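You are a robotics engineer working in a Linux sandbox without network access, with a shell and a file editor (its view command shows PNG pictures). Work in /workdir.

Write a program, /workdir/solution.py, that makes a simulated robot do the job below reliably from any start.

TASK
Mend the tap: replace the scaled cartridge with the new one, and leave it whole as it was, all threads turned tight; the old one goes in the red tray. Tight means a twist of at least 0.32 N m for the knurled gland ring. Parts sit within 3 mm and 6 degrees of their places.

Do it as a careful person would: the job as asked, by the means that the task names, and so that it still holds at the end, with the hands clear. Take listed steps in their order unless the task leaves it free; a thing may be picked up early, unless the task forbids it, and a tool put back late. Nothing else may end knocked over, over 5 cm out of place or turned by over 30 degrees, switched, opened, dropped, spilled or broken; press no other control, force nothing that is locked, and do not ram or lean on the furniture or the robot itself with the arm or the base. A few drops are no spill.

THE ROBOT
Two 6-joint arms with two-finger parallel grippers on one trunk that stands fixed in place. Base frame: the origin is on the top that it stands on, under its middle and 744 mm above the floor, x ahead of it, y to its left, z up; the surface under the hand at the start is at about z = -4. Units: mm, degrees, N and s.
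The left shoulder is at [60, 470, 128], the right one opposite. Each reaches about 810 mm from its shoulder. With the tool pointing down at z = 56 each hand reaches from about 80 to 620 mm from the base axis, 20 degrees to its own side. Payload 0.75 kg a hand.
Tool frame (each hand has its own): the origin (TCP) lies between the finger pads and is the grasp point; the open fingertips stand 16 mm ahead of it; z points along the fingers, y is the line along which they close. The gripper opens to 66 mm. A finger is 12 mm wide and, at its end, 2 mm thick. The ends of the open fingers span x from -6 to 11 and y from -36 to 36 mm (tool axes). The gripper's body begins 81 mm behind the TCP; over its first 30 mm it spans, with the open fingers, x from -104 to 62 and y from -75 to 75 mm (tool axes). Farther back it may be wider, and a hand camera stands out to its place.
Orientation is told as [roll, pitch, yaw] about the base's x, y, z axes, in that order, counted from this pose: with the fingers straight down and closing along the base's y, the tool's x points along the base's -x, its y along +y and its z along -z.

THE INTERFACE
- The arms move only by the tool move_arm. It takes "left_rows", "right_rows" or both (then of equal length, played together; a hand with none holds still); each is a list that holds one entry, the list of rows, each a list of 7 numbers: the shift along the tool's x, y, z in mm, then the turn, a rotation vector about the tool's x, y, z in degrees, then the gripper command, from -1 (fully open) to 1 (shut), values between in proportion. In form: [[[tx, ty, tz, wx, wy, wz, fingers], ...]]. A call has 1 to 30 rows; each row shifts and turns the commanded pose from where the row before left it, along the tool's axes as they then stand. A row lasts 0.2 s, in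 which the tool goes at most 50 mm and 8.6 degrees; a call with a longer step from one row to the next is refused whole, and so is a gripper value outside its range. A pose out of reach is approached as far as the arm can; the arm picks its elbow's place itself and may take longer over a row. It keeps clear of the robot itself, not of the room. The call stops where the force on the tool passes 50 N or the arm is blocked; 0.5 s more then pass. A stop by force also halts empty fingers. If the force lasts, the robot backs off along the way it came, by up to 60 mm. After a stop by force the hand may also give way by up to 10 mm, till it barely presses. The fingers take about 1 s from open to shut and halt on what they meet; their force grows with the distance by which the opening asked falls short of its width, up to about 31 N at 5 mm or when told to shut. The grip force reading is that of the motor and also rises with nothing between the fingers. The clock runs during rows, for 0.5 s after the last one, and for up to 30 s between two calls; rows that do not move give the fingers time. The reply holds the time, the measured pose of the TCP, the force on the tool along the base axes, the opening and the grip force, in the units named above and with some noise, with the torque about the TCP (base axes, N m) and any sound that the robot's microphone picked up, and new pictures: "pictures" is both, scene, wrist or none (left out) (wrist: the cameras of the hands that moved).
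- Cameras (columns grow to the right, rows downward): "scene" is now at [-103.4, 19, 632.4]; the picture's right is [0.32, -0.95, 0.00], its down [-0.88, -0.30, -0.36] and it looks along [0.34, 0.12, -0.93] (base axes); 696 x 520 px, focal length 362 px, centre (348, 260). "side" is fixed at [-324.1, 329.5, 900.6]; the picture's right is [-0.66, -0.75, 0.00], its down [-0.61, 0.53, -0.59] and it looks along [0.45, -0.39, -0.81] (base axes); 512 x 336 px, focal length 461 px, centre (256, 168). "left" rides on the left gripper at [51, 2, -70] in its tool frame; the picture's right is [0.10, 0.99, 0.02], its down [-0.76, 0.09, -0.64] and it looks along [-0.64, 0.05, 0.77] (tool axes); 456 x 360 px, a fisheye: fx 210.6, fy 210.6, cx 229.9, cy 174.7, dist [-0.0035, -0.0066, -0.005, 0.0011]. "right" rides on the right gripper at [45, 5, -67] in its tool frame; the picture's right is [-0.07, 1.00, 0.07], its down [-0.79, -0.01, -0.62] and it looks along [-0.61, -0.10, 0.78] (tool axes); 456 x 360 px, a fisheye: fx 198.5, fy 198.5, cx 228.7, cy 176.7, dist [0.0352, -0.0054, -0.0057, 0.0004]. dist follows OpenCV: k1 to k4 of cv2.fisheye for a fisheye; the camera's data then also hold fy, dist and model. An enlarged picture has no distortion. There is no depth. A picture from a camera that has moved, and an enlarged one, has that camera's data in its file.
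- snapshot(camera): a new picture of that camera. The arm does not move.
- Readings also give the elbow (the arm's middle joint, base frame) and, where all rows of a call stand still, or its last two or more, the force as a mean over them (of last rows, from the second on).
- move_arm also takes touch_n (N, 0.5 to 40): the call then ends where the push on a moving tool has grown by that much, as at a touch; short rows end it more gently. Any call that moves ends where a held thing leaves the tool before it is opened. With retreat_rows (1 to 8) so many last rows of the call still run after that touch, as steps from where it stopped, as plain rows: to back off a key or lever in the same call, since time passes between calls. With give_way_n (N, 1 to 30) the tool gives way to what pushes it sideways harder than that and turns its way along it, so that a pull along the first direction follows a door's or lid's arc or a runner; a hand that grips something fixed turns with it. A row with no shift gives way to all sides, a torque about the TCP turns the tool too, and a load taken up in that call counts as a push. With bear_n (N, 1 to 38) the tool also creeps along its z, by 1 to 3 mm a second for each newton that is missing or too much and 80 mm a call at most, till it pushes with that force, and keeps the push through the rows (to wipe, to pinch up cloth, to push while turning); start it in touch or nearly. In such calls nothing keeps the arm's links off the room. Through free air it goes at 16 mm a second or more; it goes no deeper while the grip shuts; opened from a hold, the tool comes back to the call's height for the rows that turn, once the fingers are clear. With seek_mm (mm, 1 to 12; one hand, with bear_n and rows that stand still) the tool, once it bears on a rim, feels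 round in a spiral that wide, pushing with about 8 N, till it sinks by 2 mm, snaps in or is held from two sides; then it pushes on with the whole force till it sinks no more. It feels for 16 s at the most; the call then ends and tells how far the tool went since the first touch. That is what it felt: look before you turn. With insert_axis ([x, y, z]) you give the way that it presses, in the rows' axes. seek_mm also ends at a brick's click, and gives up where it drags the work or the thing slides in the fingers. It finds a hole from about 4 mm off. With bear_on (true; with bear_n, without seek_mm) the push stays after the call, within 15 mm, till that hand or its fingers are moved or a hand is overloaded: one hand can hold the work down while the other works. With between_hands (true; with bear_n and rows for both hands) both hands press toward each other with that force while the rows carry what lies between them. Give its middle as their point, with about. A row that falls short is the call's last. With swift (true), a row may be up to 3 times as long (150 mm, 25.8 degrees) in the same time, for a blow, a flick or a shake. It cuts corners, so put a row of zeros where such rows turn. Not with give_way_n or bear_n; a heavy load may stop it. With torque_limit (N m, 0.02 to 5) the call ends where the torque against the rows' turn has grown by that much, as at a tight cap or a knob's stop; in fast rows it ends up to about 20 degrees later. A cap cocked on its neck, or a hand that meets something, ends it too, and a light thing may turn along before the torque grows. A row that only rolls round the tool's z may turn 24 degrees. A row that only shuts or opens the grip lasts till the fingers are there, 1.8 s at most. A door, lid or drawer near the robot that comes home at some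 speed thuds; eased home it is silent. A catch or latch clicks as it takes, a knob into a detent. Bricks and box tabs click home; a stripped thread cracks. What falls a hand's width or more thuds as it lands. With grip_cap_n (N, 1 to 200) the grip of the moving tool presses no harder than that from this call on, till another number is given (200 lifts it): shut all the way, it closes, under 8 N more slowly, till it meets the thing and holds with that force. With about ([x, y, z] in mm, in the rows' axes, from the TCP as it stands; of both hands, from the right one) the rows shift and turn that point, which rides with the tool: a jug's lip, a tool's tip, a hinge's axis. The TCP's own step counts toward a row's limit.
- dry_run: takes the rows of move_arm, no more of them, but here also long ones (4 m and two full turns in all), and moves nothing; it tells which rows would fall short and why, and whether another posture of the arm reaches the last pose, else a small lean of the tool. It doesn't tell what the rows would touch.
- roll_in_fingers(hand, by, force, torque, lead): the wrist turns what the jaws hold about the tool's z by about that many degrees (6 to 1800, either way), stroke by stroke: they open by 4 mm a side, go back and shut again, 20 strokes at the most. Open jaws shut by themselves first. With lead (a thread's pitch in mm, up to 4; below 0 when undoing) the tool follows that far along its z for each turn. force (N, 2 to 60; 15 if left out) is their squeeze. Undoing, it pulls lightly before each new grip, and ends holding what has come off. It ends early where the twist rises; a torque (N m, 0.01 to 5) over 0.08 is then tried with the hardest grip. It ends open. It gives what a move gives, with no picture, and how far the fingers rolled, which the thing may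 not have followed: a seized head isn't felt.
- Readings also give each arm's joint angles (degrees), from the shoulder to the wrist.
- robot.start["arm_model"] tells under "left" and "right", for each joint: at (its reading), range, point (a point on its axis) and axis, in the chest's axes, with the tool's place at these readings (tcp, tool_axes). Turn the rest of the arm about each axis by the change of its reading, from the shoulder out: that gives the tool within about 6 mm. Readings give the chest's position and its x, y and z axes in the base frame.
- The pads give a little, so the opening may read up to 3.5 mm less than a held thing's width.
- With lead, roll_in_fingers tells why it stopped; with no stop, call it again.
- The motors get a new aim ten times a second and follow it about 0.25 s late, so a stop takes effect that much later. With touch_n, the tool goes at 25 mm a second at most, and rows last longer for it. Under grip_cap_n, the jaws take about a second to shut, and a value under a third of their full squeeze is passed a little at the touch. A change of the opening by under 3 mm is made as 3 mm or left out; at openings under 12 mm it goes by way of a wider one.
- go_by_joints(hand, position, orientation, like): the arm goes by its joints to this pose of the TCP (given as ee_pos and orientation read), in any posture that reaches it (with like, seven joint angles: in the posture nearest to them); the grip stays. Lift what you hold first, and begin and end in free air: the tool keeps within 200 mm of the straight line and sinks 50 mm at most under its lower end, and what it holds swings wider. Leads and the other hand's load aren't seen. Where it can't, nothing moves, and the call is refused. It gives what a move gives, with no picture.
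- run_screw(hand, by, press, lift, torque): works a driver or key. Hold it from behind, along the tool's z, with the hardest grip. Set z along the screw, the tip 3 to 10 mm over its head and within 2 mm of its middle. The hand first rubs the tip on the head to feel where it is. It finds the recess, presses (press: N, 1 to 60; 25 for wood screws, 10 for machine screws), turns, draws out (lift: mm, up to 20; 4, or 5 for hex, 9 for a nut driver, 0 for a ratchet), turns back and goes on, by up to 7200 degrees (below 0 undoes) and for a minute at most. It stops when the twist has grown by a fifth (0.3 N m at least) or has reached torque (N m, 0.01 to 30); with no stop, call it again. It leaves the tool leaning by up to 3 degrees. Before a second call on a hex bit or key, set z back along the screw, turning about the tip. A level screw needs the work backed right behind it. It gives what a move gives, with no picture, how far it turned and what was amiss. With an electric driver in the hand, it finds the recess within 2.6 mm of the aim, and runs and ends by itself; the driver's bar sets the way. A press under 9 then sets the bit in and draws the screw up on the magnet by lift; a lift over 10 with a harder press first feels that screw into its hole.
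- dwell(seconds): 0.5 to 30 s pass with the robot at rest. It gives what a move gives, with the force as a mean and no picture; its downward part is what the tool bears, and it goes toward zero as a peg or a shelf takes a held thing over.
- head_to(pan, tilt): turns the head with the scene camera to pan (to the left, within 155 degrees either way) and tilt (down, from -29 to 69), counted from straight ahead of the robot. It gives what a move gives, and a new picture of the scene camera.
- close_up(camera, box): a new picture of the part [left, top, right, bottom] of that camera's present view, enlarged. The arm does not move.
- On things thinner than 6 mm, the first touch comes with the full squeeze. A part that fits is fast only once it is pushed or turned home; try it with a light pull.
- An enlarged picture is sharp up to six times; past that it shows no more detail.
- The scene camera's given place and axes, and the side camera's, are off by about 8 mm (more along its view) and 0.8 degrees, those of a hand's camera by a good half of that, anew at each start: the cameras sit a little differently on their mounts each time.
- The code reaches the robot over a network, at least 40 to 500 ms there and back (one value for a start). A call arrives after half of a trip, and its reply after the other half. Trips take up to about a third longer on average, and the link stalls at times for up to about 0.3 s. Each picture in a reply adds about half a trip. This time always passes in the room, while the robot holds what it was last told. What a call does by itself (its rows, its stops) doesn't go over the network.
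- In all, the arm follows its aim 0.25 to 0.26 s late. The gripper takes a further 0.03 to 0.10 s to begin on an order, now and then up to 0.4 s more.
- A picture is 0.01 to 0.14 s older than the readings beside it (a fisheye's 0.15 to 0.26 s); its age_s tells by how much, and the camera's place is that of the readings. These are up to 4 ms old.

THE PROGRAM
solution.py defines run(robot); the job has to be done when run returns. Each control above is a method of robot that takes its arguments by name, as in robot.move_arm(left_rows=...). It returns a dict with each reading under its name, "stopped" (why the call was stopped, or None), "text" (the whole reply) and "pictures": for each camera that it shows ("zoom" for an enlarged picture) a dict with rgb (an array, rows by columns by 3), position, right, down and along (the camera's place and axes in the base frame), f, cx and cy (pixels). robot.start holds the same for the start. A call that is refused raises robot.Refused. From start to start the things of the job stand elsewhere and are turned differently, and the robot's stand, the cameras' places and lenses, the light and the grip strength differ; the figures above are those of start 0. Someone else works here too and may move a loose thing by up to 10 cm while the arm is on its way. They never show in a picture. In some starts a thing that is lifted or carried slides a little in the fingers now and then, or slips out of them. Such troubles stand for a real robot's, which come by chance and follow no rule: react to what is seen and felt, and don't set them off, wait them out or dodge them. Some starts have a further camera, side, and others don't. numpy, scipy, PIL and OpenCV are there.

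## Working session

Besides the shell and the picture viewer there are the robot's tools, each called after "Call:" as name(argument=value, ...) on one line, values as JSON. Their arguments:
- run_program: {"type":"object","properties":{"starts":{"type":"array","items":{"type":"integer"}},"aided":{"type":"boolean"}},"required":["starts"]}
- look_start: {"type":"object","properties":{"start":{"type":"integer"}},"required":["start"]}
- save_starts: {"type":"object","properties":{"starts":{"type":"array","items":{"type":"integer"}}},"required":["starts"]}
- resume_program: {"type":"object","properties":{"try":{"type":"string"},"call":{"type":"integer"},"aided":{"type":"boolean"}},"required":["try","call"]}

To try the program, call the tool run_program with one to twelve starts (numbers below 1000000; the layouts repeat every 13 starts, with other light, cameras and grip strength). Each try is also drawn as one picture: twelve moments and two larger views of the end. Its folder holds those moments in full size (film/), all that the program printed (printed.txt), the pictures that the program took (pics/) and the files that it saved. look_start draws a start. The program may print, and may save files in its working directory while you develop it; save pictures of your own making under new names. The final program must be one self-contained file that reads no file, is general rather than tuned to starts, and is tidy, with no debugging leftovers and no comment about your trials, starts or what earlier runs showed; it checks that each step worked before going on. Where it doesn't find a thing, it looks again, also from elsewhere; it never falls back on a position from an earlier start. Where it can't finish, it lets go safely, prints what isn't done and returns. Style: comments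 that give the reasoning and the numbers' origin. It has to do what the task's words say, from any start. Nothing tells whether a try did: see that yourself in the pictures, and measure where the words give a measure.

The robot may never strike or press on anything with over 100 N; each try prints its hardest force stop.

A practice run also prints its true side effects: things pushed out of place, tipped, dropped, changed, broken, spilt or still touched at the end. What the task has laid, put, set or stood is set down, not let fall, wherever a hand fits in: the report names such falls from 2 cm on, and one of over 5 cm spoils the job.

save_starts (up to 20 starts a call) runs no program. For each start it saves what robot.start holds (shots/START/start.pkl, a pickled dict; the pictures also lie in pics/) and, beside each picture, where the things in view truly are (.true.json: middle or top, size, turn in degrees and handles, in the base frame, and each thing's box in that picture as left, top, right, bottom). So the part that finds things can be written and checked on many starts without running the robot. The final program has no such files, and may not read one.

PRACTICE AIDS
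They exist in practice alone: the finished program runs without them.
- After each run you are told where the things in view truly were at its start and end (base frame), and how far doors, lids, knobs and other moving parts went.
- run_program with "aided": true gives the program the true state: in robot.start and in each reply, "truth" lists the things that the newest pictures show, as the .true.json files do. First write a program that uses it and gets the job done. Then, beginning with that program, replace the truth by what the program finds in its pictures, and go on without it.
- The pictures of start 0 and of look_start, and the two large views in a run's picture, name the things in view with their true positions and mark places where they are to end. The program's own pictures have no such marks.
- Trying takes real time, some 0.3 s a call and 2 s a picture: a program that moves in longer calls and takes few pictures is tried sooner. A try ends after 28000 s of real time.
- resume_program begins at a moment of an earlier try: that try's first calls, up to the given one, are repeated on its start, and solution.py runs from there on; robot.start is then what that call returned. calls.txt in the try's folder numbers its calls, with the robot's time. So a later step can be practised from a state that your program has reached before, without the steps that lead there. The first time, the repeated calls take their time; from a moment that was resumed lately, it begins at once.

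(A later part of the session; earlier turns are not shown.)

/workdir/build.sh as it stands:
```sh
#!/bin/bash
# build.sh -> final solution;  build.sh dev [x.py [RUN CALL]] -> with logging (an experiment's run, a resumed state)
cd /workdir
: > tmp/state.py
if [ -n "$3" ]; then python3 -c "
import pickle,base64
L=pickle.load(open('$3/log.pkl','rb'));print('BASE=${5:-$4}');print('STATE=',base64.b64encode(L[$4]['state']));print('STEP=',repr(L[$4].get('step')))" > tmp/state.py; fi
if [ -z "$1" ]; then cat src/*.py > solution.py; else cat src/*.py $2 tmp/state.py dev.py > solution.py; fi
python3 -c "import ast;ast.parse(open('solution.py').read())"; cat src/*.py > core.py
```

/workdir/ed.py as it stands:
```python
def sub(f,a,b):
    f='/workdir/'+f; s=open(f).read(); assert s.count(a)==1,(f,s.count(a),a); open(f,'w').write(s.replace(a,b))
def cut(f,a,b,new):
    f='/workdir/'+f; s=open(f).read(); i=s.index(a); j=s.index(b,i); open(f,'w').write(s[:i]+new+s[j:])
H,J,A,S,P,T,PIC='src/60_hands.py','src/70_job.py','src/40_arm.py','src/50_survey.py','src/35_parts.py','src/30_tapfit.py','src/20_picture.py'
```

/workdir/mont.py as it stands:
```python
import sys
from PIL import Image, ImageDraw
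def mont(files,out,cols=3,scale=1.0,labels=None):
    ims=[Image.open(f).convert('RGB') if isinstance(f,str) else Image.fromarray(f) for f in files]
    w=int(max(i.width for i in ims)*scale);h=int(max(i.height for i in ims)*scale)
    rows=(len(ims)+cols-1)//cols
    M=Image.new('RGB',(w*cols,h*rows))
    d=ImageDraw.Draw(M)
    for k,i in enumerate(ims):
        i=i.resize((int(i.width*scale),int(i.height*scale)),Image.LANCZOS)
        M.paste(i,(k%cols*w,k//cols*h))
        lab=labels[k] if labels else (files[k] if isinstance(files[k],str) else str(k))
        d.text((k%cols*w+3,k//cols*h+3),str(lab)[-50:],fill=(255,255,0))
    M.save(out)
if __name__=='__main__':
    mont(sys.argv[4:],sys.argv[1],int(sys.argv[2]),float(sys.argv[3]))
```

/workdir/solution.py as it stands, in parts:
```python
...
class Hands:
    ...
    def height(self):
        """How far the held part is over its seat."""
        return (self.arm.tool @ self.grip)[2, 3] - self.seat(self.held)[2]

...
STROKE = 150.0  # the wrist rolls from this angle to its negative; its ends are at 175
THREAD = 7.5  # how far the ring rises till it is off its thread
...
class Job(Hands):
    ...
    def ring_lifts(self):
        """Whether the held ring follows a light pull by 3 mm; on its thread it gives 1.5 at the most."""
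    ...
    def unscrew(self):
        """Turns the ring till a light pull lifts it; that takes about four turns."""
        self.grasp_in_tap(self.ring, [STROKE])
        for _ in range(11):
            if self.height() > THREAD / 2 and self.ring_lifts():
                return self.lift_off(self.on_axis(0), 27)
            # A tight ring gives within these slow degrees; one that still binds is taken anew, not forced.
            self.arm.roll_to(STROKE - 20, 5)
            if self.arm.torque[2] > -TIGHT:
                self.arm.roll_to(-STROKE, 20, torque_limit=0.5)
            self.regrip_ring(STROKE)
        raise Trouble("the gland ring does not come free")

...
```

View /workdir/runs/103_start811188/film.png

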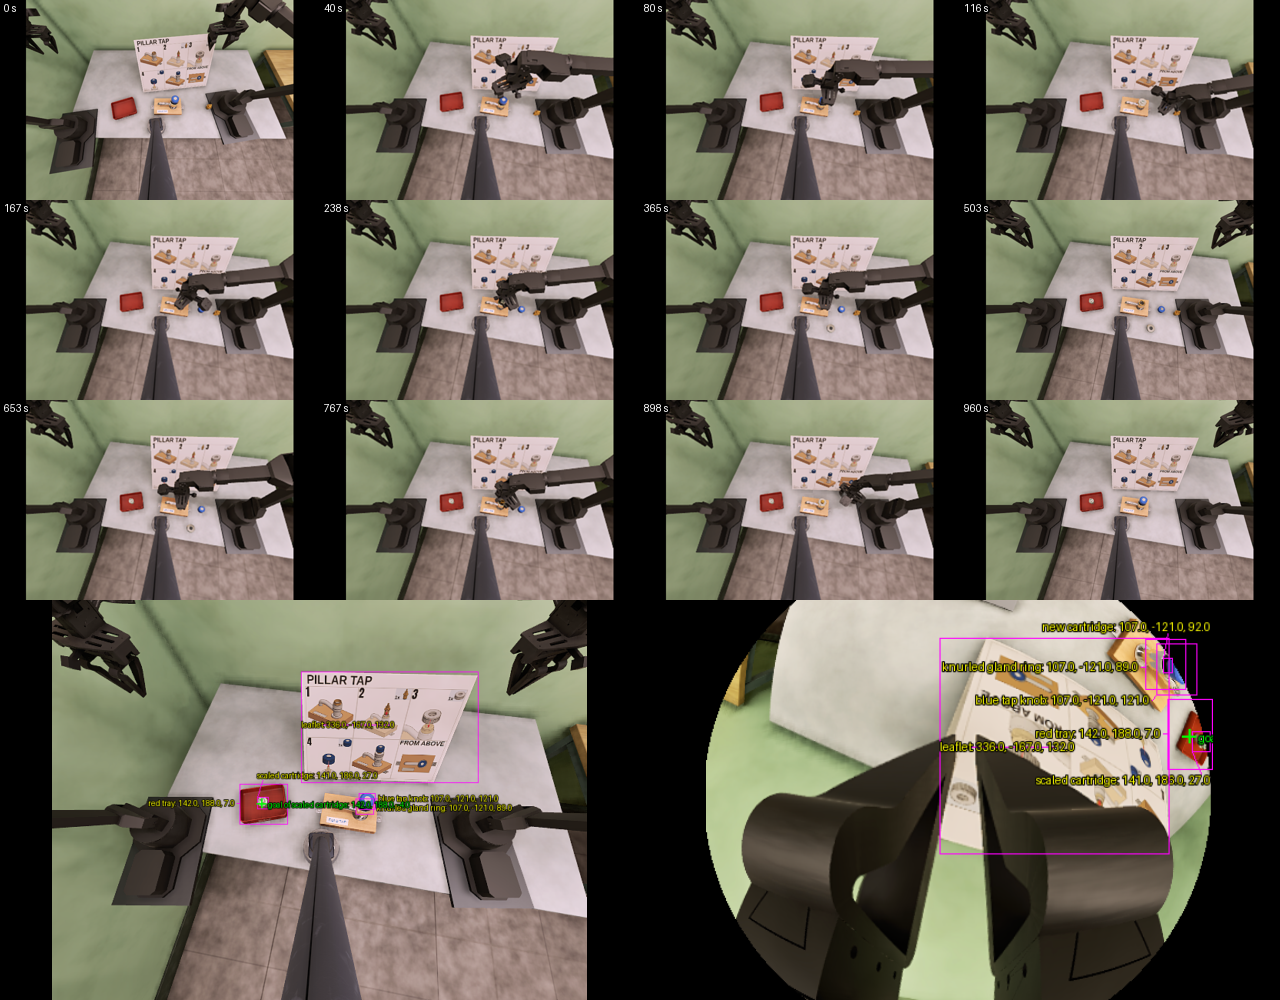

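```bash
cd /workdir && cat pz.py callof.py; ls runs/103_start483101/pics | sed -n 20,50p | tr '\n' ' '; python3 callof.py 103_483101 24 26 28 30 32 34 36 38 40
```

```text
import sys,cv2,glob
from mont import mont
d=glob.glob('runs/'+sys.argv[3].replace('_','_start'))[0]
a,b=map(int,sys.argv[4:6])
fs=[f for f in glob.glob(d+'/pics/*.png') if a<=int(f.split('/')[-1].split('_')[0])<=b]
fs.sort(key=lambda f:int(f.split('/')[-1].split('_')[0]))
ims=[]
for f in fs:
    im=cv2.imread(f)[:,:,::-1]; s=min(420/im.shape[1],330/im.shape[0])
    im=cv2.resize(im,None,fx=s,fy=s,interpolation=cv2.INTER_AREA)
    ims.append(cv2.copyMakeBorder(im,0,330-im.shape[0],0,420-im.shape[1],cv2.BORDER_CONSTANT))
mont(ims,'tmp/a.png',int(sys.argv[1]),float(sys.argv[2]),[f.split('/')[-1][:-4] for f in fs])
import sys,glob
d=glob.glob('runs/'+sys.argv[1].replace('_','_start'))[0]
z=sorted(int(f.split('/')[-1].split('_')[0]) for f in glob.glob(d+'/pics/*_zoom.png'))
c=[int(l.split()[0]) for l in open(d+'/calls.txt') if 'close_up' in l]
print(len(z),len(c),{int(a):c[z.index(int(a))] for a in sys.argv[2:]})
017_zoom.png 020_zoom.json 020_zoom.png 026_zoom.json 026_zoom.png 030_zoom.json 030_zoom.png 031_zoom.json 031_zoom.png 035_zoom.json 035_zoom.png 039_zoom.json 039_zoom.png 044_zoom.json 044_zoom.png 045_zoom.json 045_zoom.png 047_zoom.json 047_zoom.png 052_zoom.json 052_zoom.png 053_zoom.json 053_zoom.png 074_zoom.json 074_zoom.png 077_zoom.json 077_zoom.png 080_zoom.json 080_zoom.png 100_zoom.json 100_zoom.png Traceback (most recent call last):
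  File "/workdir/callof.py", line 5, in <module>
    print(len(z),len(c),{int(a):c[z.index(int(a))] for a in sys.argv[2:]})
                                  ~~~~~~~^^^^^^^^
ValueError: 24 is not in list
```

```bash
cd /workdir && ls runs/103_start483101/pics | grep png | sed -n 24,50p | tr '\n' ' '; python3 pz.py 4 0.8 103_483101 104 240
```

```text
080_zoom.png 100_zoom.png 106_zoom.png 107_zoom.png 121_zoom.png 131_zoom.png 142_zoom.png 159_zoom.png 169_zoom.png 177_zoom.png 186_zoom.png 194_zoom.png 202_zoom.png 210_zoom.png 218_zoom.png 231_zoom.png 237_zoom.png 238_zoom.png 266_zoom.png 270_zoom.png 272_zoom.png 287_scene.png 291_zoom.png 330_zoom.png 334_zoom.png 352_zoom.png 354_zoom.png 
```

View /workdir/tmp/a.png

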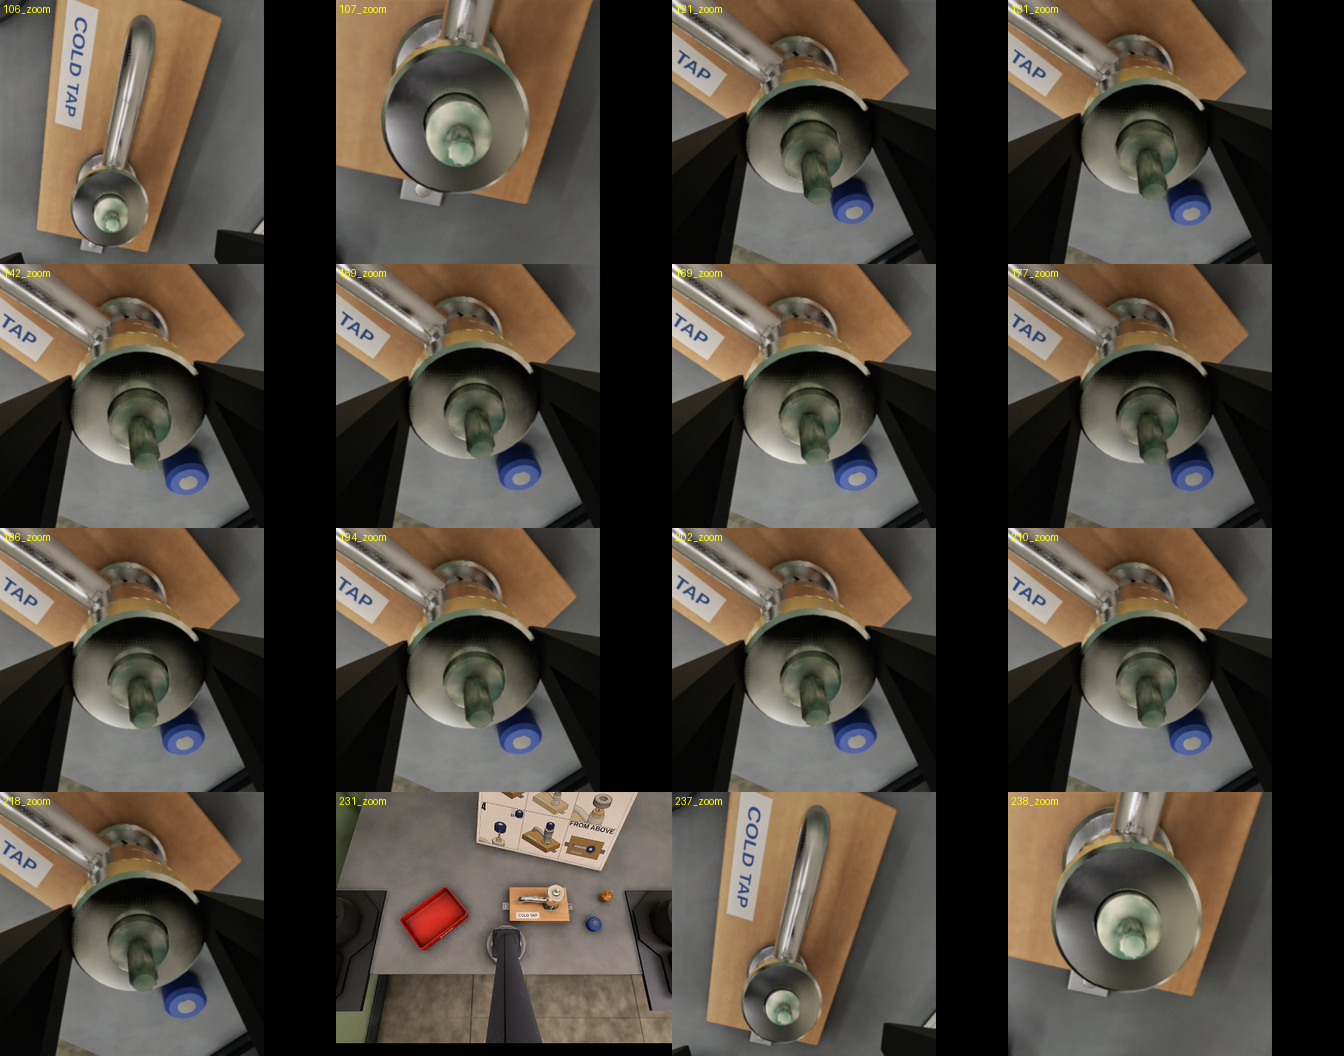

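```bash
cd /workdir && python3 - <<'E'
from ed import *
sub(J,'''        for _ in range(11):
            if self.height() > THREAD / 2 and self.ring_lifts():
''','''        for strokes in range(11):
            if (self.height() > THREAD / 2 or strokes * 2 * STROKE > 4 * 360) and self.ring_lifts():
''')
E
./build.sh && awk 'length>120' solution.py | head -3; diff solution.py final_103.py
```

```text
1652,1653c1652,1653
<         for strokes in range(11):
<             if (self.height() > THREAD / 2 or strokes * 2 * STROKE > 4 * 360) and self.ring_lifts():
---
>         for _ in range(11):
>             if self.height() > THREAD / 2 and self.ring_lifts():
```

Call:
run_program(starts=[250664,433043,609203,174581,924561,352000,327485,819890,977802,534594,274363,923984])

```text
start 250664: the program ran to its end; ended at 811 s after 530 calls; force stops 0; side effects: none; picture: runs/104_start250664/film.png
truly, at the start (base frame, mm): new cartridge middle [177.0, -262.0, 30.0], turned -100.0 degrees; knurled gland ring middle [139.0, -121.0, 100.0], turned -27.0 degrees; blue tap knob middle [139.0, -121.0, 131.0], turned -88.0 degrees; red tray top [58.0, 172.0, 2.0], turned -86.0 degrees; leaflet middle [359.0, -267.0, 131.0], turned -89.0 degrees
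truly, at the end (base frame, mm): new cartridge middle [139.0, -121.0, 101.0], turned -165.0 degrees; knurled gland ring middle [139.0, -121.0, 98.0], turned 17.0 degrees; blue tap knob middle [139.0, -121.0, 131.0], turned -87.0 degrees; scaled cartridge middle [51.0, 169.0, 34.0], turned 94.0 degrees; red tray top [58.0, 171.0, 2.0], turned -86.0 degrees; leaflet middle [359.0, -267.0, 131.0], turned -89.0 degrees
The tap is mended.

start 433043: the program ran to its end; ended at 756 s after 538 calls; force stops 0; side effects: none; picture: runs/104_start433043/film.png
truly, at the start (base frame, mm): new cartridge middle [110.0, -191.0, 28.0], turned -107.0 degrees; knurled gland ring middle [111.0, -55.0, 96.0], turned -99.0 degrees; blue tap knob middle [111.0, -55.0, 129.0], turned -99.0 degrees; red tray top [151.0, 264.0, 0.0], turned -98.0 degrees; leaflet middle [316.0, -243.0, 121.0], turned -82.0 degrees; red tray middle [151.0, 264.0, 11.0], turned -98.0 degrees
truly, at the end (base frame, mm): new cartridge middle [111.0, -55.0, 99.0], turned -74.0 degrees; knurled gland ring middle [111.0, -55.0, 96.0], turned -81.0 degrees; blue tap knob middle [111.0, -55.0, 129.0], turned -103.0 degrees; scaled cartridge middle [148.0, 262.0, 32.0], turned -1.0 degrees; red tray top [151.0, 264.0, 0.0], turned -98.0 degrees; leaflet middle [316.0, -243.0, 121.0], turned -82.0 degrees; red tray middle [151.0, 264.0, 11.0], turned -98.0 degrees
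The tap is mended.

start 609203: the program ran to its end; ended at 827 s after 567 calls; force stops 0; side effects: none; picture: runs/104_start609203/film.png
truly, at the start (base frame, mm): new cartridge middle [98.0, -253.0, 26.0], turned -66.0 degrees; knurled gland ring middle [139.0, -104.0, 92.0], turned -123.0 degrees; blue tap knob middle [139.0, -104.0, 122.0], turned -86.0 degrees; red tray top [125.0, 226.0, -1.0], turned -115.0 degrees
truly, at the end (base frame, mm): new cartridge middle [139.0, -105.0, 93.0], turned -91.0 degrees; knurled gland ring middle [139.0, -104.0, 91.0], turned 112.0 degrees; blue tap knob middle [139.0, -104.0, 122.0], turned -84.0 degrees; scaled cartridge middle [122.0, 219.0, 14.0], turned -146.0 degrees; red tray top [125.0, 226.0, -1.0], turned -115.0 degrees; red tray middle [125.0, 226.0, 11.0], turned -115.0 degrees; leaflet middle [437.0, -69.0, 131.0], turned -69.0 degrees
Trouble: stopped in row 6 (left hand): the held thing left the tool; the commanded pose is now the measured one
Trouble: the gland ring is not where it was
The tap is mended.

start 174581: the program ran to its end; ended at 701 s after 496 calls; force stops 0; side effects: none; picture: runs/104_start174581/film.png
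truly, at the start (base frame, mm): new cartridge middle [5.0, -339.0, 23.0], turned -99.0 degrees; knurled gland ring middle [114.0, -108.0, 90.0], turned -91.0 degrees; blue tap knob middle [114.0, -108.0, 122.0], turned -91.0 degrees; scaled cartridge middle [114.0, -108.0, 93.0], turned -91.0 degrees; red tray top [110.0, 204.0, -5.0], turned -86.0 degrees; leaflet middle [342.0, -169.0, 121.0], turned -84.0 degrees
truly, at the end (base frame, mm): new cartridge middle [114.0, -108.0, 93.0], turned -129.0 degrees; knurled gland ring middle [114.0, -108.0, 90.0], turned -136.0 degrees; blue tap knob middle [114.0, -108.0, 122.0], turned -88.0 degrees; scaled cartridge middle [108.0, 206.0, 27.0], turned 93.0 degrees; red tray top [110.0, 205.0, -5.0], turned -86.0 degrees; leaflet middle [342.0, -169.0, 121.0], turned -84.0 degrees; red tray middle [110.0, 205.0, 6.0], turned -86.0 degrees
The tap is mended.

start 924561: the program ran to its end; ended at 821 s after 794 calls; force stops 0; side effects: none; picture: runs/104_start924561/film.png
truly, at the start (base frame, mm): new cartridge middle [67.0, -342.0, 23.0], turned -125.0 degrees; knurled gland ring middle [107.0, -121.0, 89.0], turned -99.0 degrees; blue tap knob middle [107.0, -121.0, 121.0], turned -99.0 degrees; red tray top [142.0, 188.0, -4.0], turned -80.0 degrees; leaflet middle [336.0, -167.0, 132.0], turned -92.0 degrees
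truly, at the end (base frame, mm): new cartridge middle [107.0, -121.0, 92.0], turned -129.0 degrees; knurled gland ring middle [107.0, -121.0, 89.0], turned 17.0 degrees; blue tap knob middle [107.0, -121.0, 121.0], turned -99.0 degrees; scaled cartridge middle [140.0, 189.0, 27.0], turned 91.0 degrees; red tray top [142.0, 188.0, -4.0], turned -80.0 degrees; leaflet middle [336.0, -167.0, 132.0], turned -92.0 degrees; red tray middle [142.0, 188.0, 7.0], turned -80.0 degrees
The tap is mended.

start 352000: the program ran to its end; ended at 740 s after 492 calls; force stops 0; side effects: none; picture: runs/104_start352000/film.png
truly, at the start (base frame, mm): new cartridge middle [127.0, -345.0, 32.0], turned -115.0 degrees; knurled gland ring middle [128.0, -122.0, 100.0], turned -2.0 degrees; blue tap knob middle [128.0, -122.0, 132.0], turned -93.0 degrees; scaled cartridge middle [128.0, -122.0, 102.0], turned -93.0 degrees; red tray top [128.0, 156.0, 3.0], turned -61.0 degrees; leaflet middle [401.0, -256.0, 136.0], turned -109.0 degrees
truly, at the end (base frame, mm): new cartridge middle [128.0, -122.0, 102.0], turned -98.0 degrees; knurled gland ring middle [128.0, -122.0, 99.0], turned -95.0 degrees; blue tap knob middle [128.0, -122.0, 132.0], turned -93.0 degrees; scaled cartridge middle [125.0, 155.0, 36.0], turned 94.0 degrees; red tray top [128.0, 156.0, 3.0], turned -61.0 degrees; leaflet middle [401.0, -256.0, 136.0], turned -109.0 degrees; red tray middle [128.0, 156.0, 14.0], turned -61.0 degrees
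The tap is mended.

start 327485: the program ran to its end; ended at 635 s after 465 calls; force stops 0; side effects: none; picture: runs/104_start327485/film.png
truly, at the start (base frame, mm): new cartridge middle [158.0, -313.0, 22.0], turned -94.0 degrees; knurled gland ring middle [137.0, -90.0, 88.0], turned 109.0 degrees; blue tap knob middle [137.0, -90.0, 119.0], turned -81.0 degrees; scaled cartridge middle [137.0, -90.0, 90.0], turned -81.0 degrees; red tray top [48.0, 228.0, -6.0], turned -111.0 degrees; leaflet middle [358.0, -244.0, 125.0], turned -69.0 degrees
truly, at the end (base frame, mm): new cartridge middle [137.0, -90.0, 90.0], turned -75.0 degrees; knurled gland ring middle [137.0, -90.0, 87.0], turned 79.0 degrees; blue tap knob middle [137.0, -90.0, 119.0], turned -80.0 degrees; scaled cartridge middle [45.0, 225.0, 26.0], turned 104.0 degrees; red tray top [48.0, 228.0, -6.0], turned -111.0 degrees; leaflet middle [358.0, -244.0, 125.0], turned -69.0 degrees; red tray middle [48.0, 228.0, 5.0], turned -111.0 degrees
The tap is mended.

start 819890: the program ran to its end; ended at 828 s after 500 calls; force stops 0; side effects: none; picture: runs/104_start819890/film.png
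truly, at the start (base frame, mm): new cartridge middle [140.0, -357.0, 21.0], turned -61.0 degrees; knurled gland ring middle [116.0, -125.0, 87.0], turned -90.0 degrees; blue tap knob middle [116.0, -125.0, 118.0], turned -90.0 degrees; red tray top [92.0, 191.0, -5.0], turned -84.0 degrees; leaflet middle [369.0, -218.0, 133.0], turned -107.0 degrees
truly, at the end (base frame, mm): new cartridge middle [116.0, -125.0, 89.0], turned -37.0 degrees; knurled gland ring middle [116.0, -125.0, 87.0], turned 101.0 degrees; blue tap knob middle [116.0, -125.0, 118.0], turned -90.0 degrees; scaled cartridge middle [92.0, 190.0, 26.0], turned 94.0 degrees; red tray top [92.0, 191.0, -5.0], turned -84.0 degrees; leaflet middle [369.0, -218.0, 133.0], turned -107.0 degrees; red tray middle [92.0, 191.0, 6.0], turned -84.0 degrees
The tap is mended.

start 977802: the program ran to its end; ended at 717 s after 511 calls; force stops 0; side effects: none; picture: runs/104_start977802/film.png
truly, at the start (base frame, mm): new cartridge middle [145.0, -345.0, 28.0], turned -105.0 degrees; knurled gland ring middle [130.0, -104.0, 96.0], turned -88.0 degrees; blue tap knob middle [130.0, -104.0, 129.0], turned -88.0 degrees; scaled cartridge middle [130.0, -104.0, 99.0], turned -88.0 degrees; red tray top [188.0, 110.0, -1.0], turned -100.0 degrees; leaflet middle [363.0, -194.0, 123.0], turned -70.0 degrees
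truly, at the end (base frame, mm): new cartridge middle [131.0, -105.0, 99.0], turned -83.0 degrees; knurled gland ring middle [130.0, -104.0, 96.0], turned -46.0 degrees; blue tap knob middle [130.0, -104.0, 129.0], turned -84.0 degrees; scaled cartridge middle [186.0, 107.0, 32.0], turned 85.0 degrees; red tray top [189.0, 109.0, -1.0], turned -100.0 degrees; leaflet middle [363.0, -194.0, 123.0], turned -70.0 degrees; red tray middle [189.0, 109.0, 10.0], turned -100.0 degrees
The tap is mended.

start 534594: the program ran to its end; ended at 720 s after 500 calls; force stops 0; side effects: none; picture: runs/104_start534594/film.png
truly, at the start (base frame, mm): new cartridge middle [141.0, -292.0, 24.0], turned -99.0 degrees; knurled gland ring middle [119.0, -126.0, 89.0], turned 15.0 degrees; blue tap knob middle [119.0, -126.0, 119.0], turned -90.0 degrees; red tray top [80.0, 201.0, -3.0], turned -50.0 degrees; leaflet middle [379.0, -126.0, 123.0], turned -105.0 degrees
truly, at the end (base frame, mm): new cartridge middle [119.0, -126.0, 91.0], turned -85.0 degrees; knurled gland ring middle [119.0, -126.0, 88.0], turned -10.0 degrees; blue tap knob middle [119.0, -126.0, 119.0], turned -90.0 degrees; scaled cartridge middle [78.0, 200.0, 28.0], turned 91.0 degrees; red tray top [80.0, 201.0, -3.0], turned -50.0 degrees; leaflet middle [379.0, -126.0, 123.0], turned -105.0 degrees; red tray middle [80.0, 201.0, 9.0], turned -50.0 degrees
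The tap is mended.

start 274363: the program ran to its end; ended at 728 s after 490 calls; force stops 0; side effects: none; picture: runs/104_start274363/film.png
truly, at the start (base frame, mm): new cartridge middle [177.0, -262.0, 30.0], turned -100.0 degrees; knurled gland ring middle [139.0, -121.0, 100.0], turned -27.0 degrees; blue tap knob middle [139.0, -121.0, 131.0], turned -88.0 degrees; red tray top [58.0, 172.0, 2.0], turned -86.0 degrees; leaflet middle [359.0, -267.0, 131.0], turned -89.0 degrees
truly, at the end (base frame, mm): new cartridge middle [140.0, -121.0, 101.0], turned -165.0 degrees; knurled gland ring middle [139.0, -121.0, 98.0], turned 10.0 degrees; blue tap knob middle [139.0, -121.0, 131.0], turned -86.0 degrees; scaled cartridge middle [50.0, 167.0, 34.0], turned -61.0 degrees; red tray top [58.0, 172.0, 2.0], turned -86.0 degrees; leaflet middle [359.0, -267.0, 131.0], turned -89.0 degrees
The tap is mended.

start 923984: the program ran to its end; ended at 1027 s after 709 calls; force stops 0; side effects: none; picture: runs/104_start923984/film.png
truly, at the start (base frame, mm): new cartridge middle [63.0, -52.0, 26.0], turned -111.0 degrees; knurled gland ring middle [93.0, 119.0, 92.0], turned -154.0 degrees; blue tap knob middle [93.0, 119.0, 122.0], turned -105.0 degrees; red tray top [248.0, 371.0, -1.0], turned -137.0 degrees; red tray middle [248.0, 371.0, 11.0], turned -137.0 degrees
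truly, at the end (base frame, mm): new cartridge middle [93.0, 119.0, 93.0], turned -21.0 degrees; knurled gland ring middle [93.0, 119.0, 90.0], turned 169.0 degrees; blue tap knob middle [93.0, 119.0, 122.0], turned -103.0 degrees; scaled cartridge middle [243.0, 371.0, 30.0], turned 120.0 degrees; red tray top [248.0, 371.0, -1.0], turned -137.0 degrees; red tray middle [248.0, 371.0, 11.0], turned -137.0 degrees; leaflet middle [283.0, -86.0, 122.0], turned -87.0 degrees
Trouble: stopped in row 7 (left hand): the held thing left the tool; the commanded pose is now the measured one
Trouble: stopped in row 4 (right hand): the held thing left the tool; the commanded pose is now the measured one
Trouble: stopped in row 8 (left hand): the held thing left the tool; the commanded pose is now the measured one
The tap is mended.
```

View /workdir/runs/104_start609203/film.png

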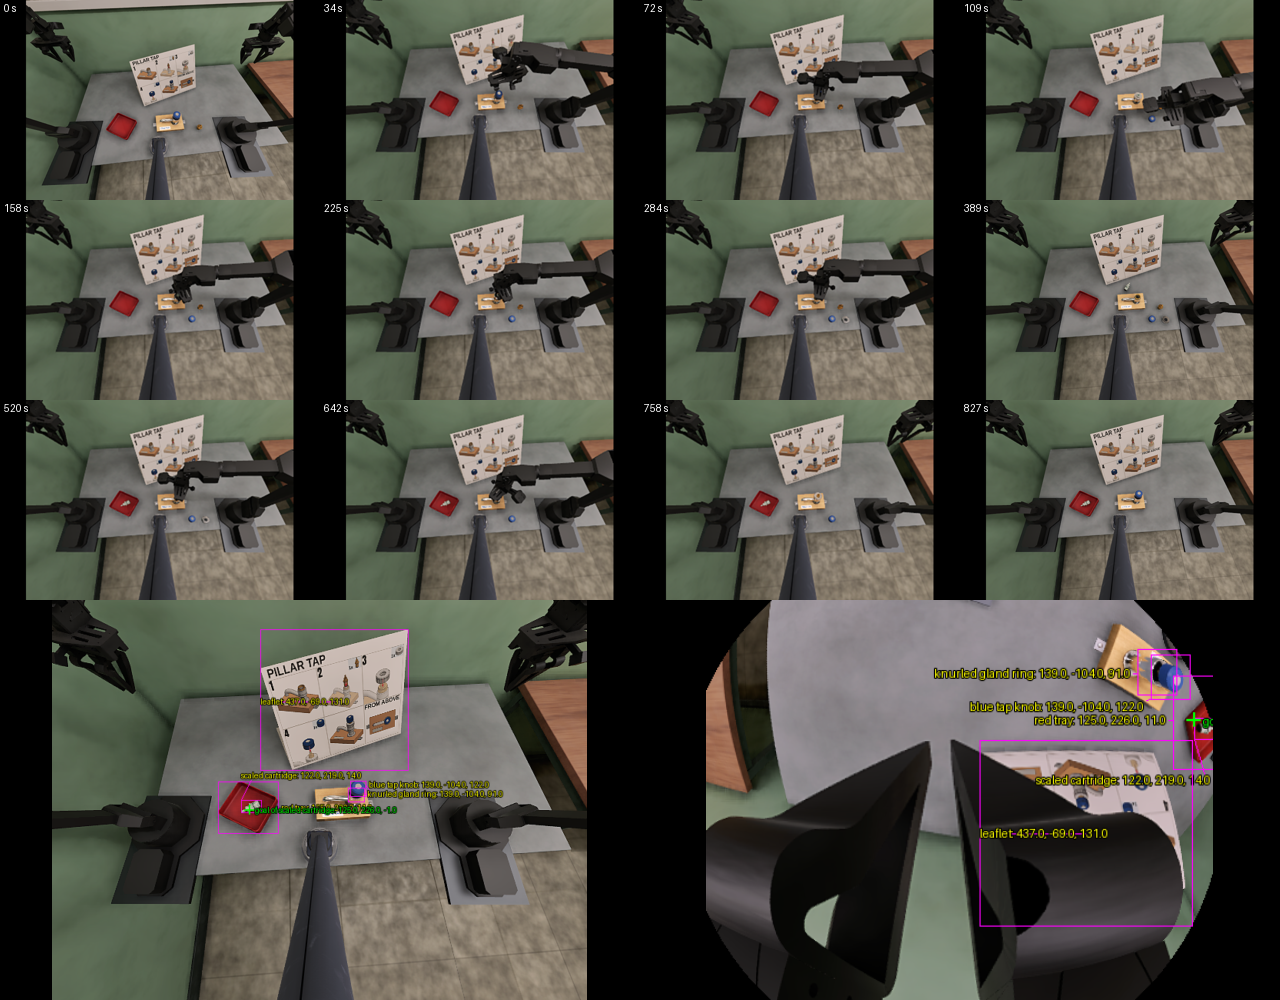

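View /workdir/runs/104_start923984/film.png

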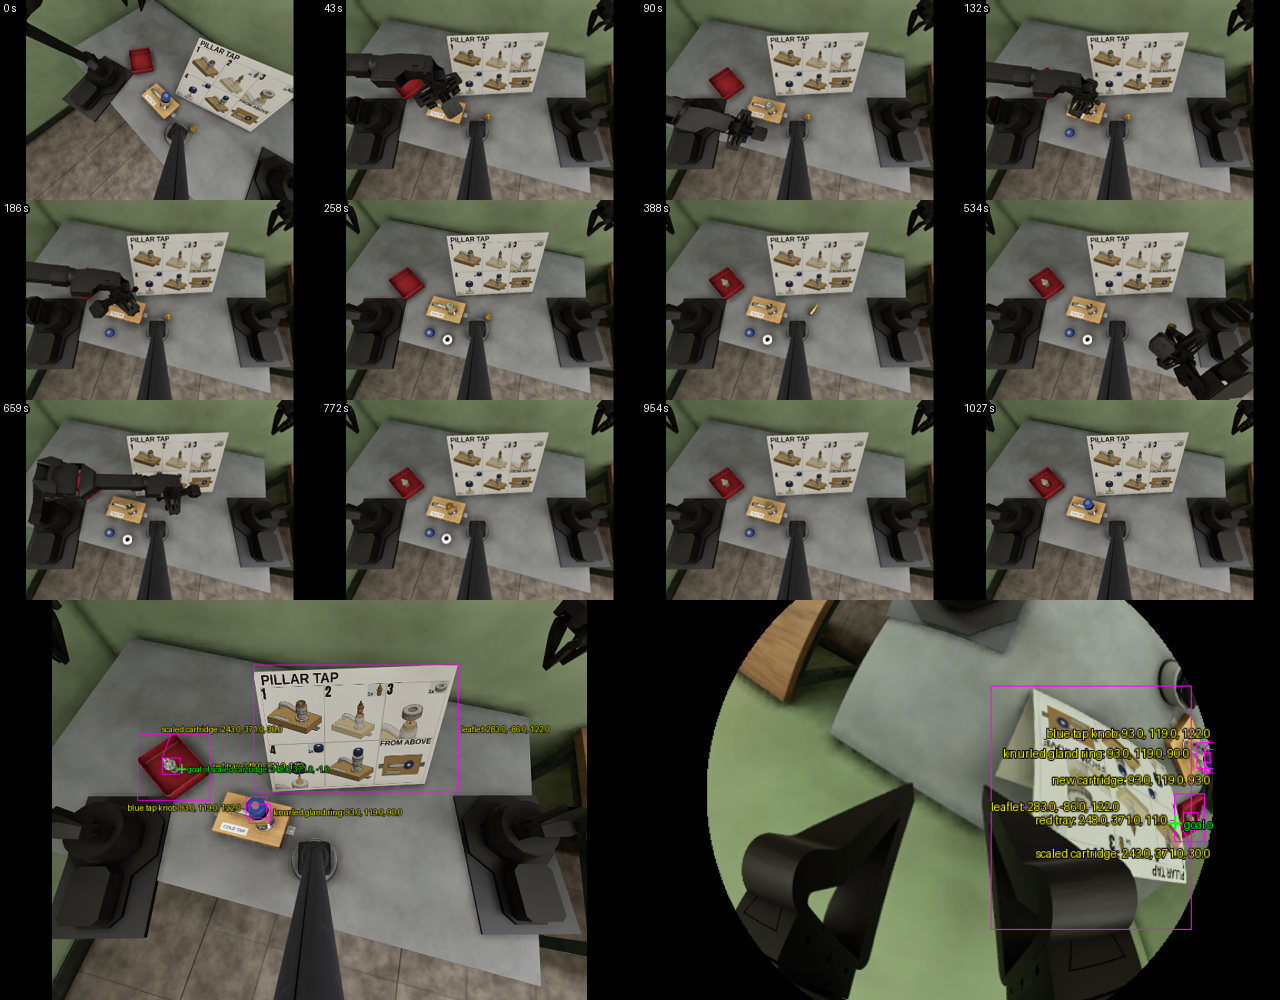

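```bash
cd /workdir && cp solution.py final_104.py && cp -r src src_104 && cat src/40_arm.py
```

```text
# ---------------------------------------------------------------- an arm

JOINTS = [0, 1, 3, 4, 5, 6]  # the third of the seven readings is no joint
OPENING, UPPER_ARM = 66.0, 300.0
DRAWN_IN = [-21, 92, 0, 109]  # the middle joints with the hand upright, 230 mm out and 330 mm high
HARDEST = 45.0  # N as read; the robot stops itself at 50
STIFFNESS = np.array([0.75, 4.6, 4.0, 0.18, 0.65, 0.18])  # N m per degree that a motor trails
# As measured in pictures, the hand is a cross: the fingers' rail, a housing, the camera, and the wrist behind.
HAND = np.vstack([lattice((-35, 30), (-76, 76), (-103, -68)), lattice((-114, -35), (-34, 34), (-135, -95)),
                  lattice((30, 72), (-25, 25), (-92, -58)), lattice((-32, 32), (-32, 32), (-250, -103))])
MAST_FOOT, MAST_AXIS = UP * 100, unit([-1, 0, 3])  # it leans back from its motor, which stands on the origin


def room_at_mast(tools):
    """The hand's least distance in these poses from the head's mast (32 mm thick) and its motor (70 mm)."""
    points = np.vstack([carry(tool, HAND) for tool in tools]) - MAST_FOOT
    from_motor = np.maximum(length(points[:, :2]) - 35, points[:, 2] - 20)
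    from_mast = length(points - np.outer(np.maximum(points @ MAST_AXIS, 0), MAST_AXIS)) - 16
    return min(from_motor.min(), from_mast.min())


class Arm:
    """Moves one hand to true poses.

    The true joint angles are the motors' plus `offsets`, which the survey
    finds. Friction lets each motor trail its command by up to a degree; these
    lags are learnt for both directions and added to the commands.
    """

    def __init__(self, robot, side):
        self.robot, self.side = robot, side
        model, chest = robot.start["arm_model"][side], np.array(robot.start["chest position"])
        # The left arm's readings are mirrored; counted this way, both arms are alike.
        self.signs = np.array([-1, 1, 1, -1, 1, -1]) if side == "left" else np.ones(6)
        self.at = np.array(model["at"])[JOINTS] * self.signs
        self.ranges = np.array(model["range"])[JOINTS]
        self.points = np.array(model["point"])[JOINTS] + chest
        self.axes = unit(np.array(model["axis"])[JOINTS]) * self.signs[:, None]
        self.tool_at = pose(model["tcp"] + chest,
                            Rotation.from_matrix(np.array(model["tool_axes"]).T).as_matrix())
        self.shoulder = self.points[1]
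        self.offsets = np.zeros(6)
        # First values of the lags in degrees, as measured in free air: with gravity, and against the motion.
        self.sag = np.array([0, -0.9, 0, 0, -0.2, 0])
        self.friction = np.array([0.1, 0.85, 0.4, 0.14, 0.25, 0.25])
        self.grip, self.last_sound = -1.0, ""
        self.note(robot.start)
        self.command = self.read
        self.lens = robot.start["pictures"][side]
        self.told_mount = inverse(self.read) @ told_frame(self.lens)
        self.mount = self.told_mount

    def chain(self, angles):
        """The tool's pose at these joint angles, and its change per degree of each."""
        frame, points, axes = np.eye(4), [], []
        for point, axis, angle in zip(self.points, self.axes, angles - self.at):
            points.append(carry(frame, point))
            axes.append(frame[:3, :3] @ axis)
            spin = turn(axis * angle)
            frame = frame @ pose(point - spin @ point, spin)
        tool = frame @ self.tool_at
        return tool, np.hstack([np.radians(np.cross(axes, tool[:3, 3] - points)), axes]).T

    def solve(self, goal, angles):
        """Joint angles near `angles` that give the pose, or None."""
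        for _ in range(40):
            tool, rates = self.chain(angles)
            miss = np.r_[goal[:3, 3] - tool[:3, 3], turn_vector(goal @ inverse(tool))]
            if abs(miss).max() < 1e-3:
                return angles
            step = np.linalg.lstsq(rates, miss, rcond=1e-4)[0]
            angles = angles + step * min(1, 25 / abs(step).max())
        return None

    def motors_for(self, goal, near):
        angles = self.solve(goal, near + self.offsets)
        if angles is None:
            raise Trouble(f"the {self.side} hand cannot reach {goal[:3, 3].round()}")
        return angles - self.offsets

    @property
    def tool(self):
        return self.chain(self.motors + self.offsets)[0]

    def note(self, reply):
        """Takes in this arm's readings from a reply."""
        def reading(name):
            return np.array(reply[f"{self.side}_{name}"], float)

        axes = Rotation.from_euler("xyz", reading("orientation"), degrees=True).as_matrix()
        self.read = pose(reading("ee_pos"), axes @ FINGERS_DOWN)
        told = reading("joint angles")[JOINTS] * self.signs
        solved = self.solve(self.read, told)  # the pose is read more finely than the angles
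        self.motors = told if solved is None else solved
        self.force, self.torque = reading("force"), reading("ft_torque")
        self.width = float(reading("gripper_width"))
        self.stopped, self.text = reply["stopped"], reply["text"]
        self.last_sound = "".join(line for line in self.text.splitlines() if "heard" in line) or self.last_sound

    def rows(self, commands):
        steps = [inverse(last) @ command for last, command in zip([self.command, *commands], commands)]
        return {f"{self.side}_rows": [[[*s[:3, 3].tolist(), *turn_vector(s).tolist(), self.grip] for s in steps]]}

    def send(self, commands, **options):
        """Runs through commanded poses, one to a row, till a call is stopped."""
        for first in range(0, len(commands), 30):
            batch = commands[first:first + 30]
            self.note(self.robot.move_arm(**self.rows(batch), **options))
            self.command = batch[-1]
            if self.stopped:
                self.command = self.read
                if "torque_limit" in options and "torque" in self.stopped:
                    return
                raise (Overload if "passed its limit" in self.stopped else Trouble)(self.stopped)
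            if "out of reach" in self.text:
                self.by_joints(self.read, self.motors)
                raise Trouble(f"the {self.side} arm fell short")

    def drive(self, postures, load=None, **options):
        """Runs through motor angles, one posture to a row, leading each joint by its lag.

        `load` is the upward force in N that the tool is to exert; it is given,
        be it 0, whenever the tool touches something.
        """
        extra = self.chain(postures[-1])[1][2] * np.degrees(1e-3) * (load or 0) / STIFFNESS
        ways, commands = np.zeros(6), []
        for last, posture in zip([self.motors, *postures], postures):
            ways = np.clip(ways + (posture - last) / 0.2, -1, 1)
            commands.append(self.chain(posture + self.sag + ways * self.friction + extra)[0])
        # Under a heavy load the last command lies more than one row away.
        self.send(steps_to(self.command, commands[0], 45, 8)[:-1] + commands + commands[-1:], **options)
        if load is None and not self.stopped:
            short = np.clip(postures[-1] - self.motors, -1, 1)
            self.sag = self.sag + 0.25 * short
            self.friction = np.maximum(self.friction + 0.12 * short * ways, 0)

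    def line(self, goal, step=25.0, **options):
        """Goes straight to a true pose, `step` mm to a row at the most."""
        postures = [self.motors]
        for tool in steps_to(self.tool, goal, step, 6):
            postures.append(self.motors_for(tool, postures[-1]))
        self.drive(postures[1:], **options)

    def posture_for(self, goal):
        """Motor angles for a true pose, with the elbow up and clear of the joints' ends; or None."""
        heading = bearing(carry(goal, [0, 0, -200]) - self.shoulder)  # of the wrist
        roll = wrapped(heading + 90 - bearing(goal[:3, 1]))
        angles = self.solve(goal, np.array([heading, 10, 100, 0, 70, roll]))
        if angles is None:
            return None
        motors = wrapped(angles - self.offsets)
        inside = (motors > self.ranges[:, 0] + 5).all() and (motors < self.ranges[:, 1] - 5).all()
        # A straight elbow or wrist cannot be steered, and the room may end just beyond the left arm's stand.
        outboard = UPPER_ARM * np.sin(np.radians(motors[:2])).prod() * (self.side == "left")
        return motors if inside and motors[2] > 32 and motors[4] > 15 and outboard < 125 else None

    def swing(self, route):
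        """Goes from posture to posture by turning all joints evenly, in rows of up to 30 mm and 7 degrees."""
        postures = [self.motors]
        for end in route:
            start = postures[-1]
            tools = [self.chain(angles)[0] for angles in np.linspace(start, end, 9)]
            steps = [inverse(first) @ last for first, last in zip(tools, tools[1:])]
            count = int(8 * max(max(length(s[:3, 3]) / 30, length(turn_vector(s)) / 7) for s in steps)) + 1
            shares = np.r_[0.3, np.arange(1, count), count - 0.3, count] / count  # eased at both ends
            postures += [start + share * (end - start) for share in shares]
        self.drive(postures[1:])

    def can_run(self, postures):
        """Asks the robot whether it would keep clear of itself on the way through these postures."""
        paces = [12, 40, 40, 40, 40, 40]  # degrees to a row; such chords of the swing are 2 mm off its arc
        tools = [self.chain(angles)[0] for last, posture in zip([self.motors, *postures], postures)
                 for angles in np.linspace(last, posture, int((abs(posture - last) / paces).max()) + 2)[1:]]
        return "fall short" not in self.robot.dry_run(**self.rows(tools))["text"]

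    def routes(self, posture):
        """Lists of postures that lead to another one.

        The arm turns in whichever of the two is nearer or higher, clear of the
        leaflet. The wrist rolls on the way, or, to get past the head's mast,
        afterwards or first. Failing that, the arm draws in further.
        """
        def exposure(angles):
            way = self.chain(angles)[0][:3, 3] - self.shoulder
            return length(way[:2]) - way[2]

        now = self.motors
        for first, last in ((now, posture), (now, np.r_[posture[:5], now[5]]), (np.r_[now[:5], posture[5]], posture)):
            inner, outer = sorted([first, last], key=exposure)
            stops = [now, first, np.r_[outer[0], inner[1:]], last, posture]
            yield [stop for before, stop in zip(stops, stops[1:]) if stop is not before]
        yield [np.r_[end[0], DRAWN_IN, end[5]] for end in (now, posture)] + [posture]

    def room_on(self, route):
        """The least room at the mast along a route; over 15 mm, more is no better."""
        stages = [np.linspace(last, posture, int(abs(posture - last).max() / 6) + 2)[1:]
                  for last, posture in zip([self.motors, *route], route)]
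        return min(room_at_mast([self.chain(angles + self.offsets)[0] for angles in np.vstack(stages)]), 15)

    def clear_route(self, posture, *onward, room=5):
        """A route with that much room, since the robot's own check leaves none; or None."""
        room = min(room, room_at_mast([self.tool]) - 1)
        return next((route for route in self.routes(posture)
                     if self.room_on(route) >= room and self.can_run([*route, *onward])), None)

    def go_to(self, goal):
        """Swings to a pose in the open. The robot's check cuts corners, so its no is not final."""
        routes = sorted(self.routes(self.posture_for(goal)), key=self.room_on, reverse=True)
        self.swing(next(filter(self.can_run, routes), routes[0]))

    def settle(self, goal, within):
        """Corrects the tool's place till it is `within` so many mm along its axes.

        Each move scatters by about 0.8 mm, so the bounds widen from try to try.
        """
        for ease in np.linspace(1, 2.5, 12):
            if length(carry(inverse(goal), self.tool[:3, 3]) / within) < ease:
                return
            if self.force[2] > 22:  # friction alone reads up to 15 N
                raise Trouble(f"the {self.side} hand has landed on something")
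            self.line(goal, 3.0)

    def come_down(self, goal, within):
        """Goes down to a pose. The first aim is high, since a long move may end 6 mm too low."""
        self.line(raised(goal, 6), 8)
        self.settle(goal, within)

    def rock(self, shift):
        """Rocks the tool to and fro, which lets a tight fit creep under a steady push or pull."""
        self.send([pose(shift * way) @ self.command for way in [1, 1, -1, -1] * 2 + [0]])

    def roll_to(self, angle, pace, **options):
        """Turns the wrist alone, `pace` degrees to a row at the most."""
        way = angle - self.motors[5]
        rolls = np.linspace(0, way, int(abs(way) / pace) + 2)[1:]
        self.send([self.command @ pose(axes=turn(UP * roll)) for roll in rolls], **options)

    def push(self, goal, most, step=1.5):
        """Works the tool up or down to a pose, or till a snap; gives the way left.

        The force asked of the soft joints grows while the tool does not advance,
        up to `most` N. Friction takes a part of that, and the reading caps it.
        """
        way = np.sign(goal[2, 3] - self.tool[2, 3])
        force = 0.0
        with contextlib.suppress(Overload):
            for _ in range(80):
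                before = self.tool[2, 3]
                left = (goal[2, 3] - before) * way
                if left < 0.4 or force > most or length(self.force) > HARDEST or "snap" in self.text:
                    break
                self.line(raised(goal, -way * max(left - step, 0)), 2.0, load=way * force)
                gained = (self.tool[2, 3] - before) * way
                force = max(0.0, force + min(3.0, 3.0 * (0.7 * step - gained)))
        return (goal[2, 3] - self.tool[2, 3]) * way

    def by_joints(self, goal, posture):
        """Goes to a pose as the motors read it; afterwards the commanded pose is known."""
        angles = Rotation.from_matrix(goal[:3, :3] @ FINGERS_DOWN).as_euler("xyz", degrees=True)
        readings = np.insert(posture * self.signs, 2, 0)
        self.note(self.robot.go_by_joints(hand=self.side, position=goal[:3, 3].tolist(),
                                          orientation=angles.tolist(), like=readings.tolist()))
        self.command = self.read if self.stopped else goal

    def fingers(self, opening):
        self.grip = float(np.clip(1 - 2 * opening / OPENING, -1, 1))
        self.send([self.command] * 2)
```

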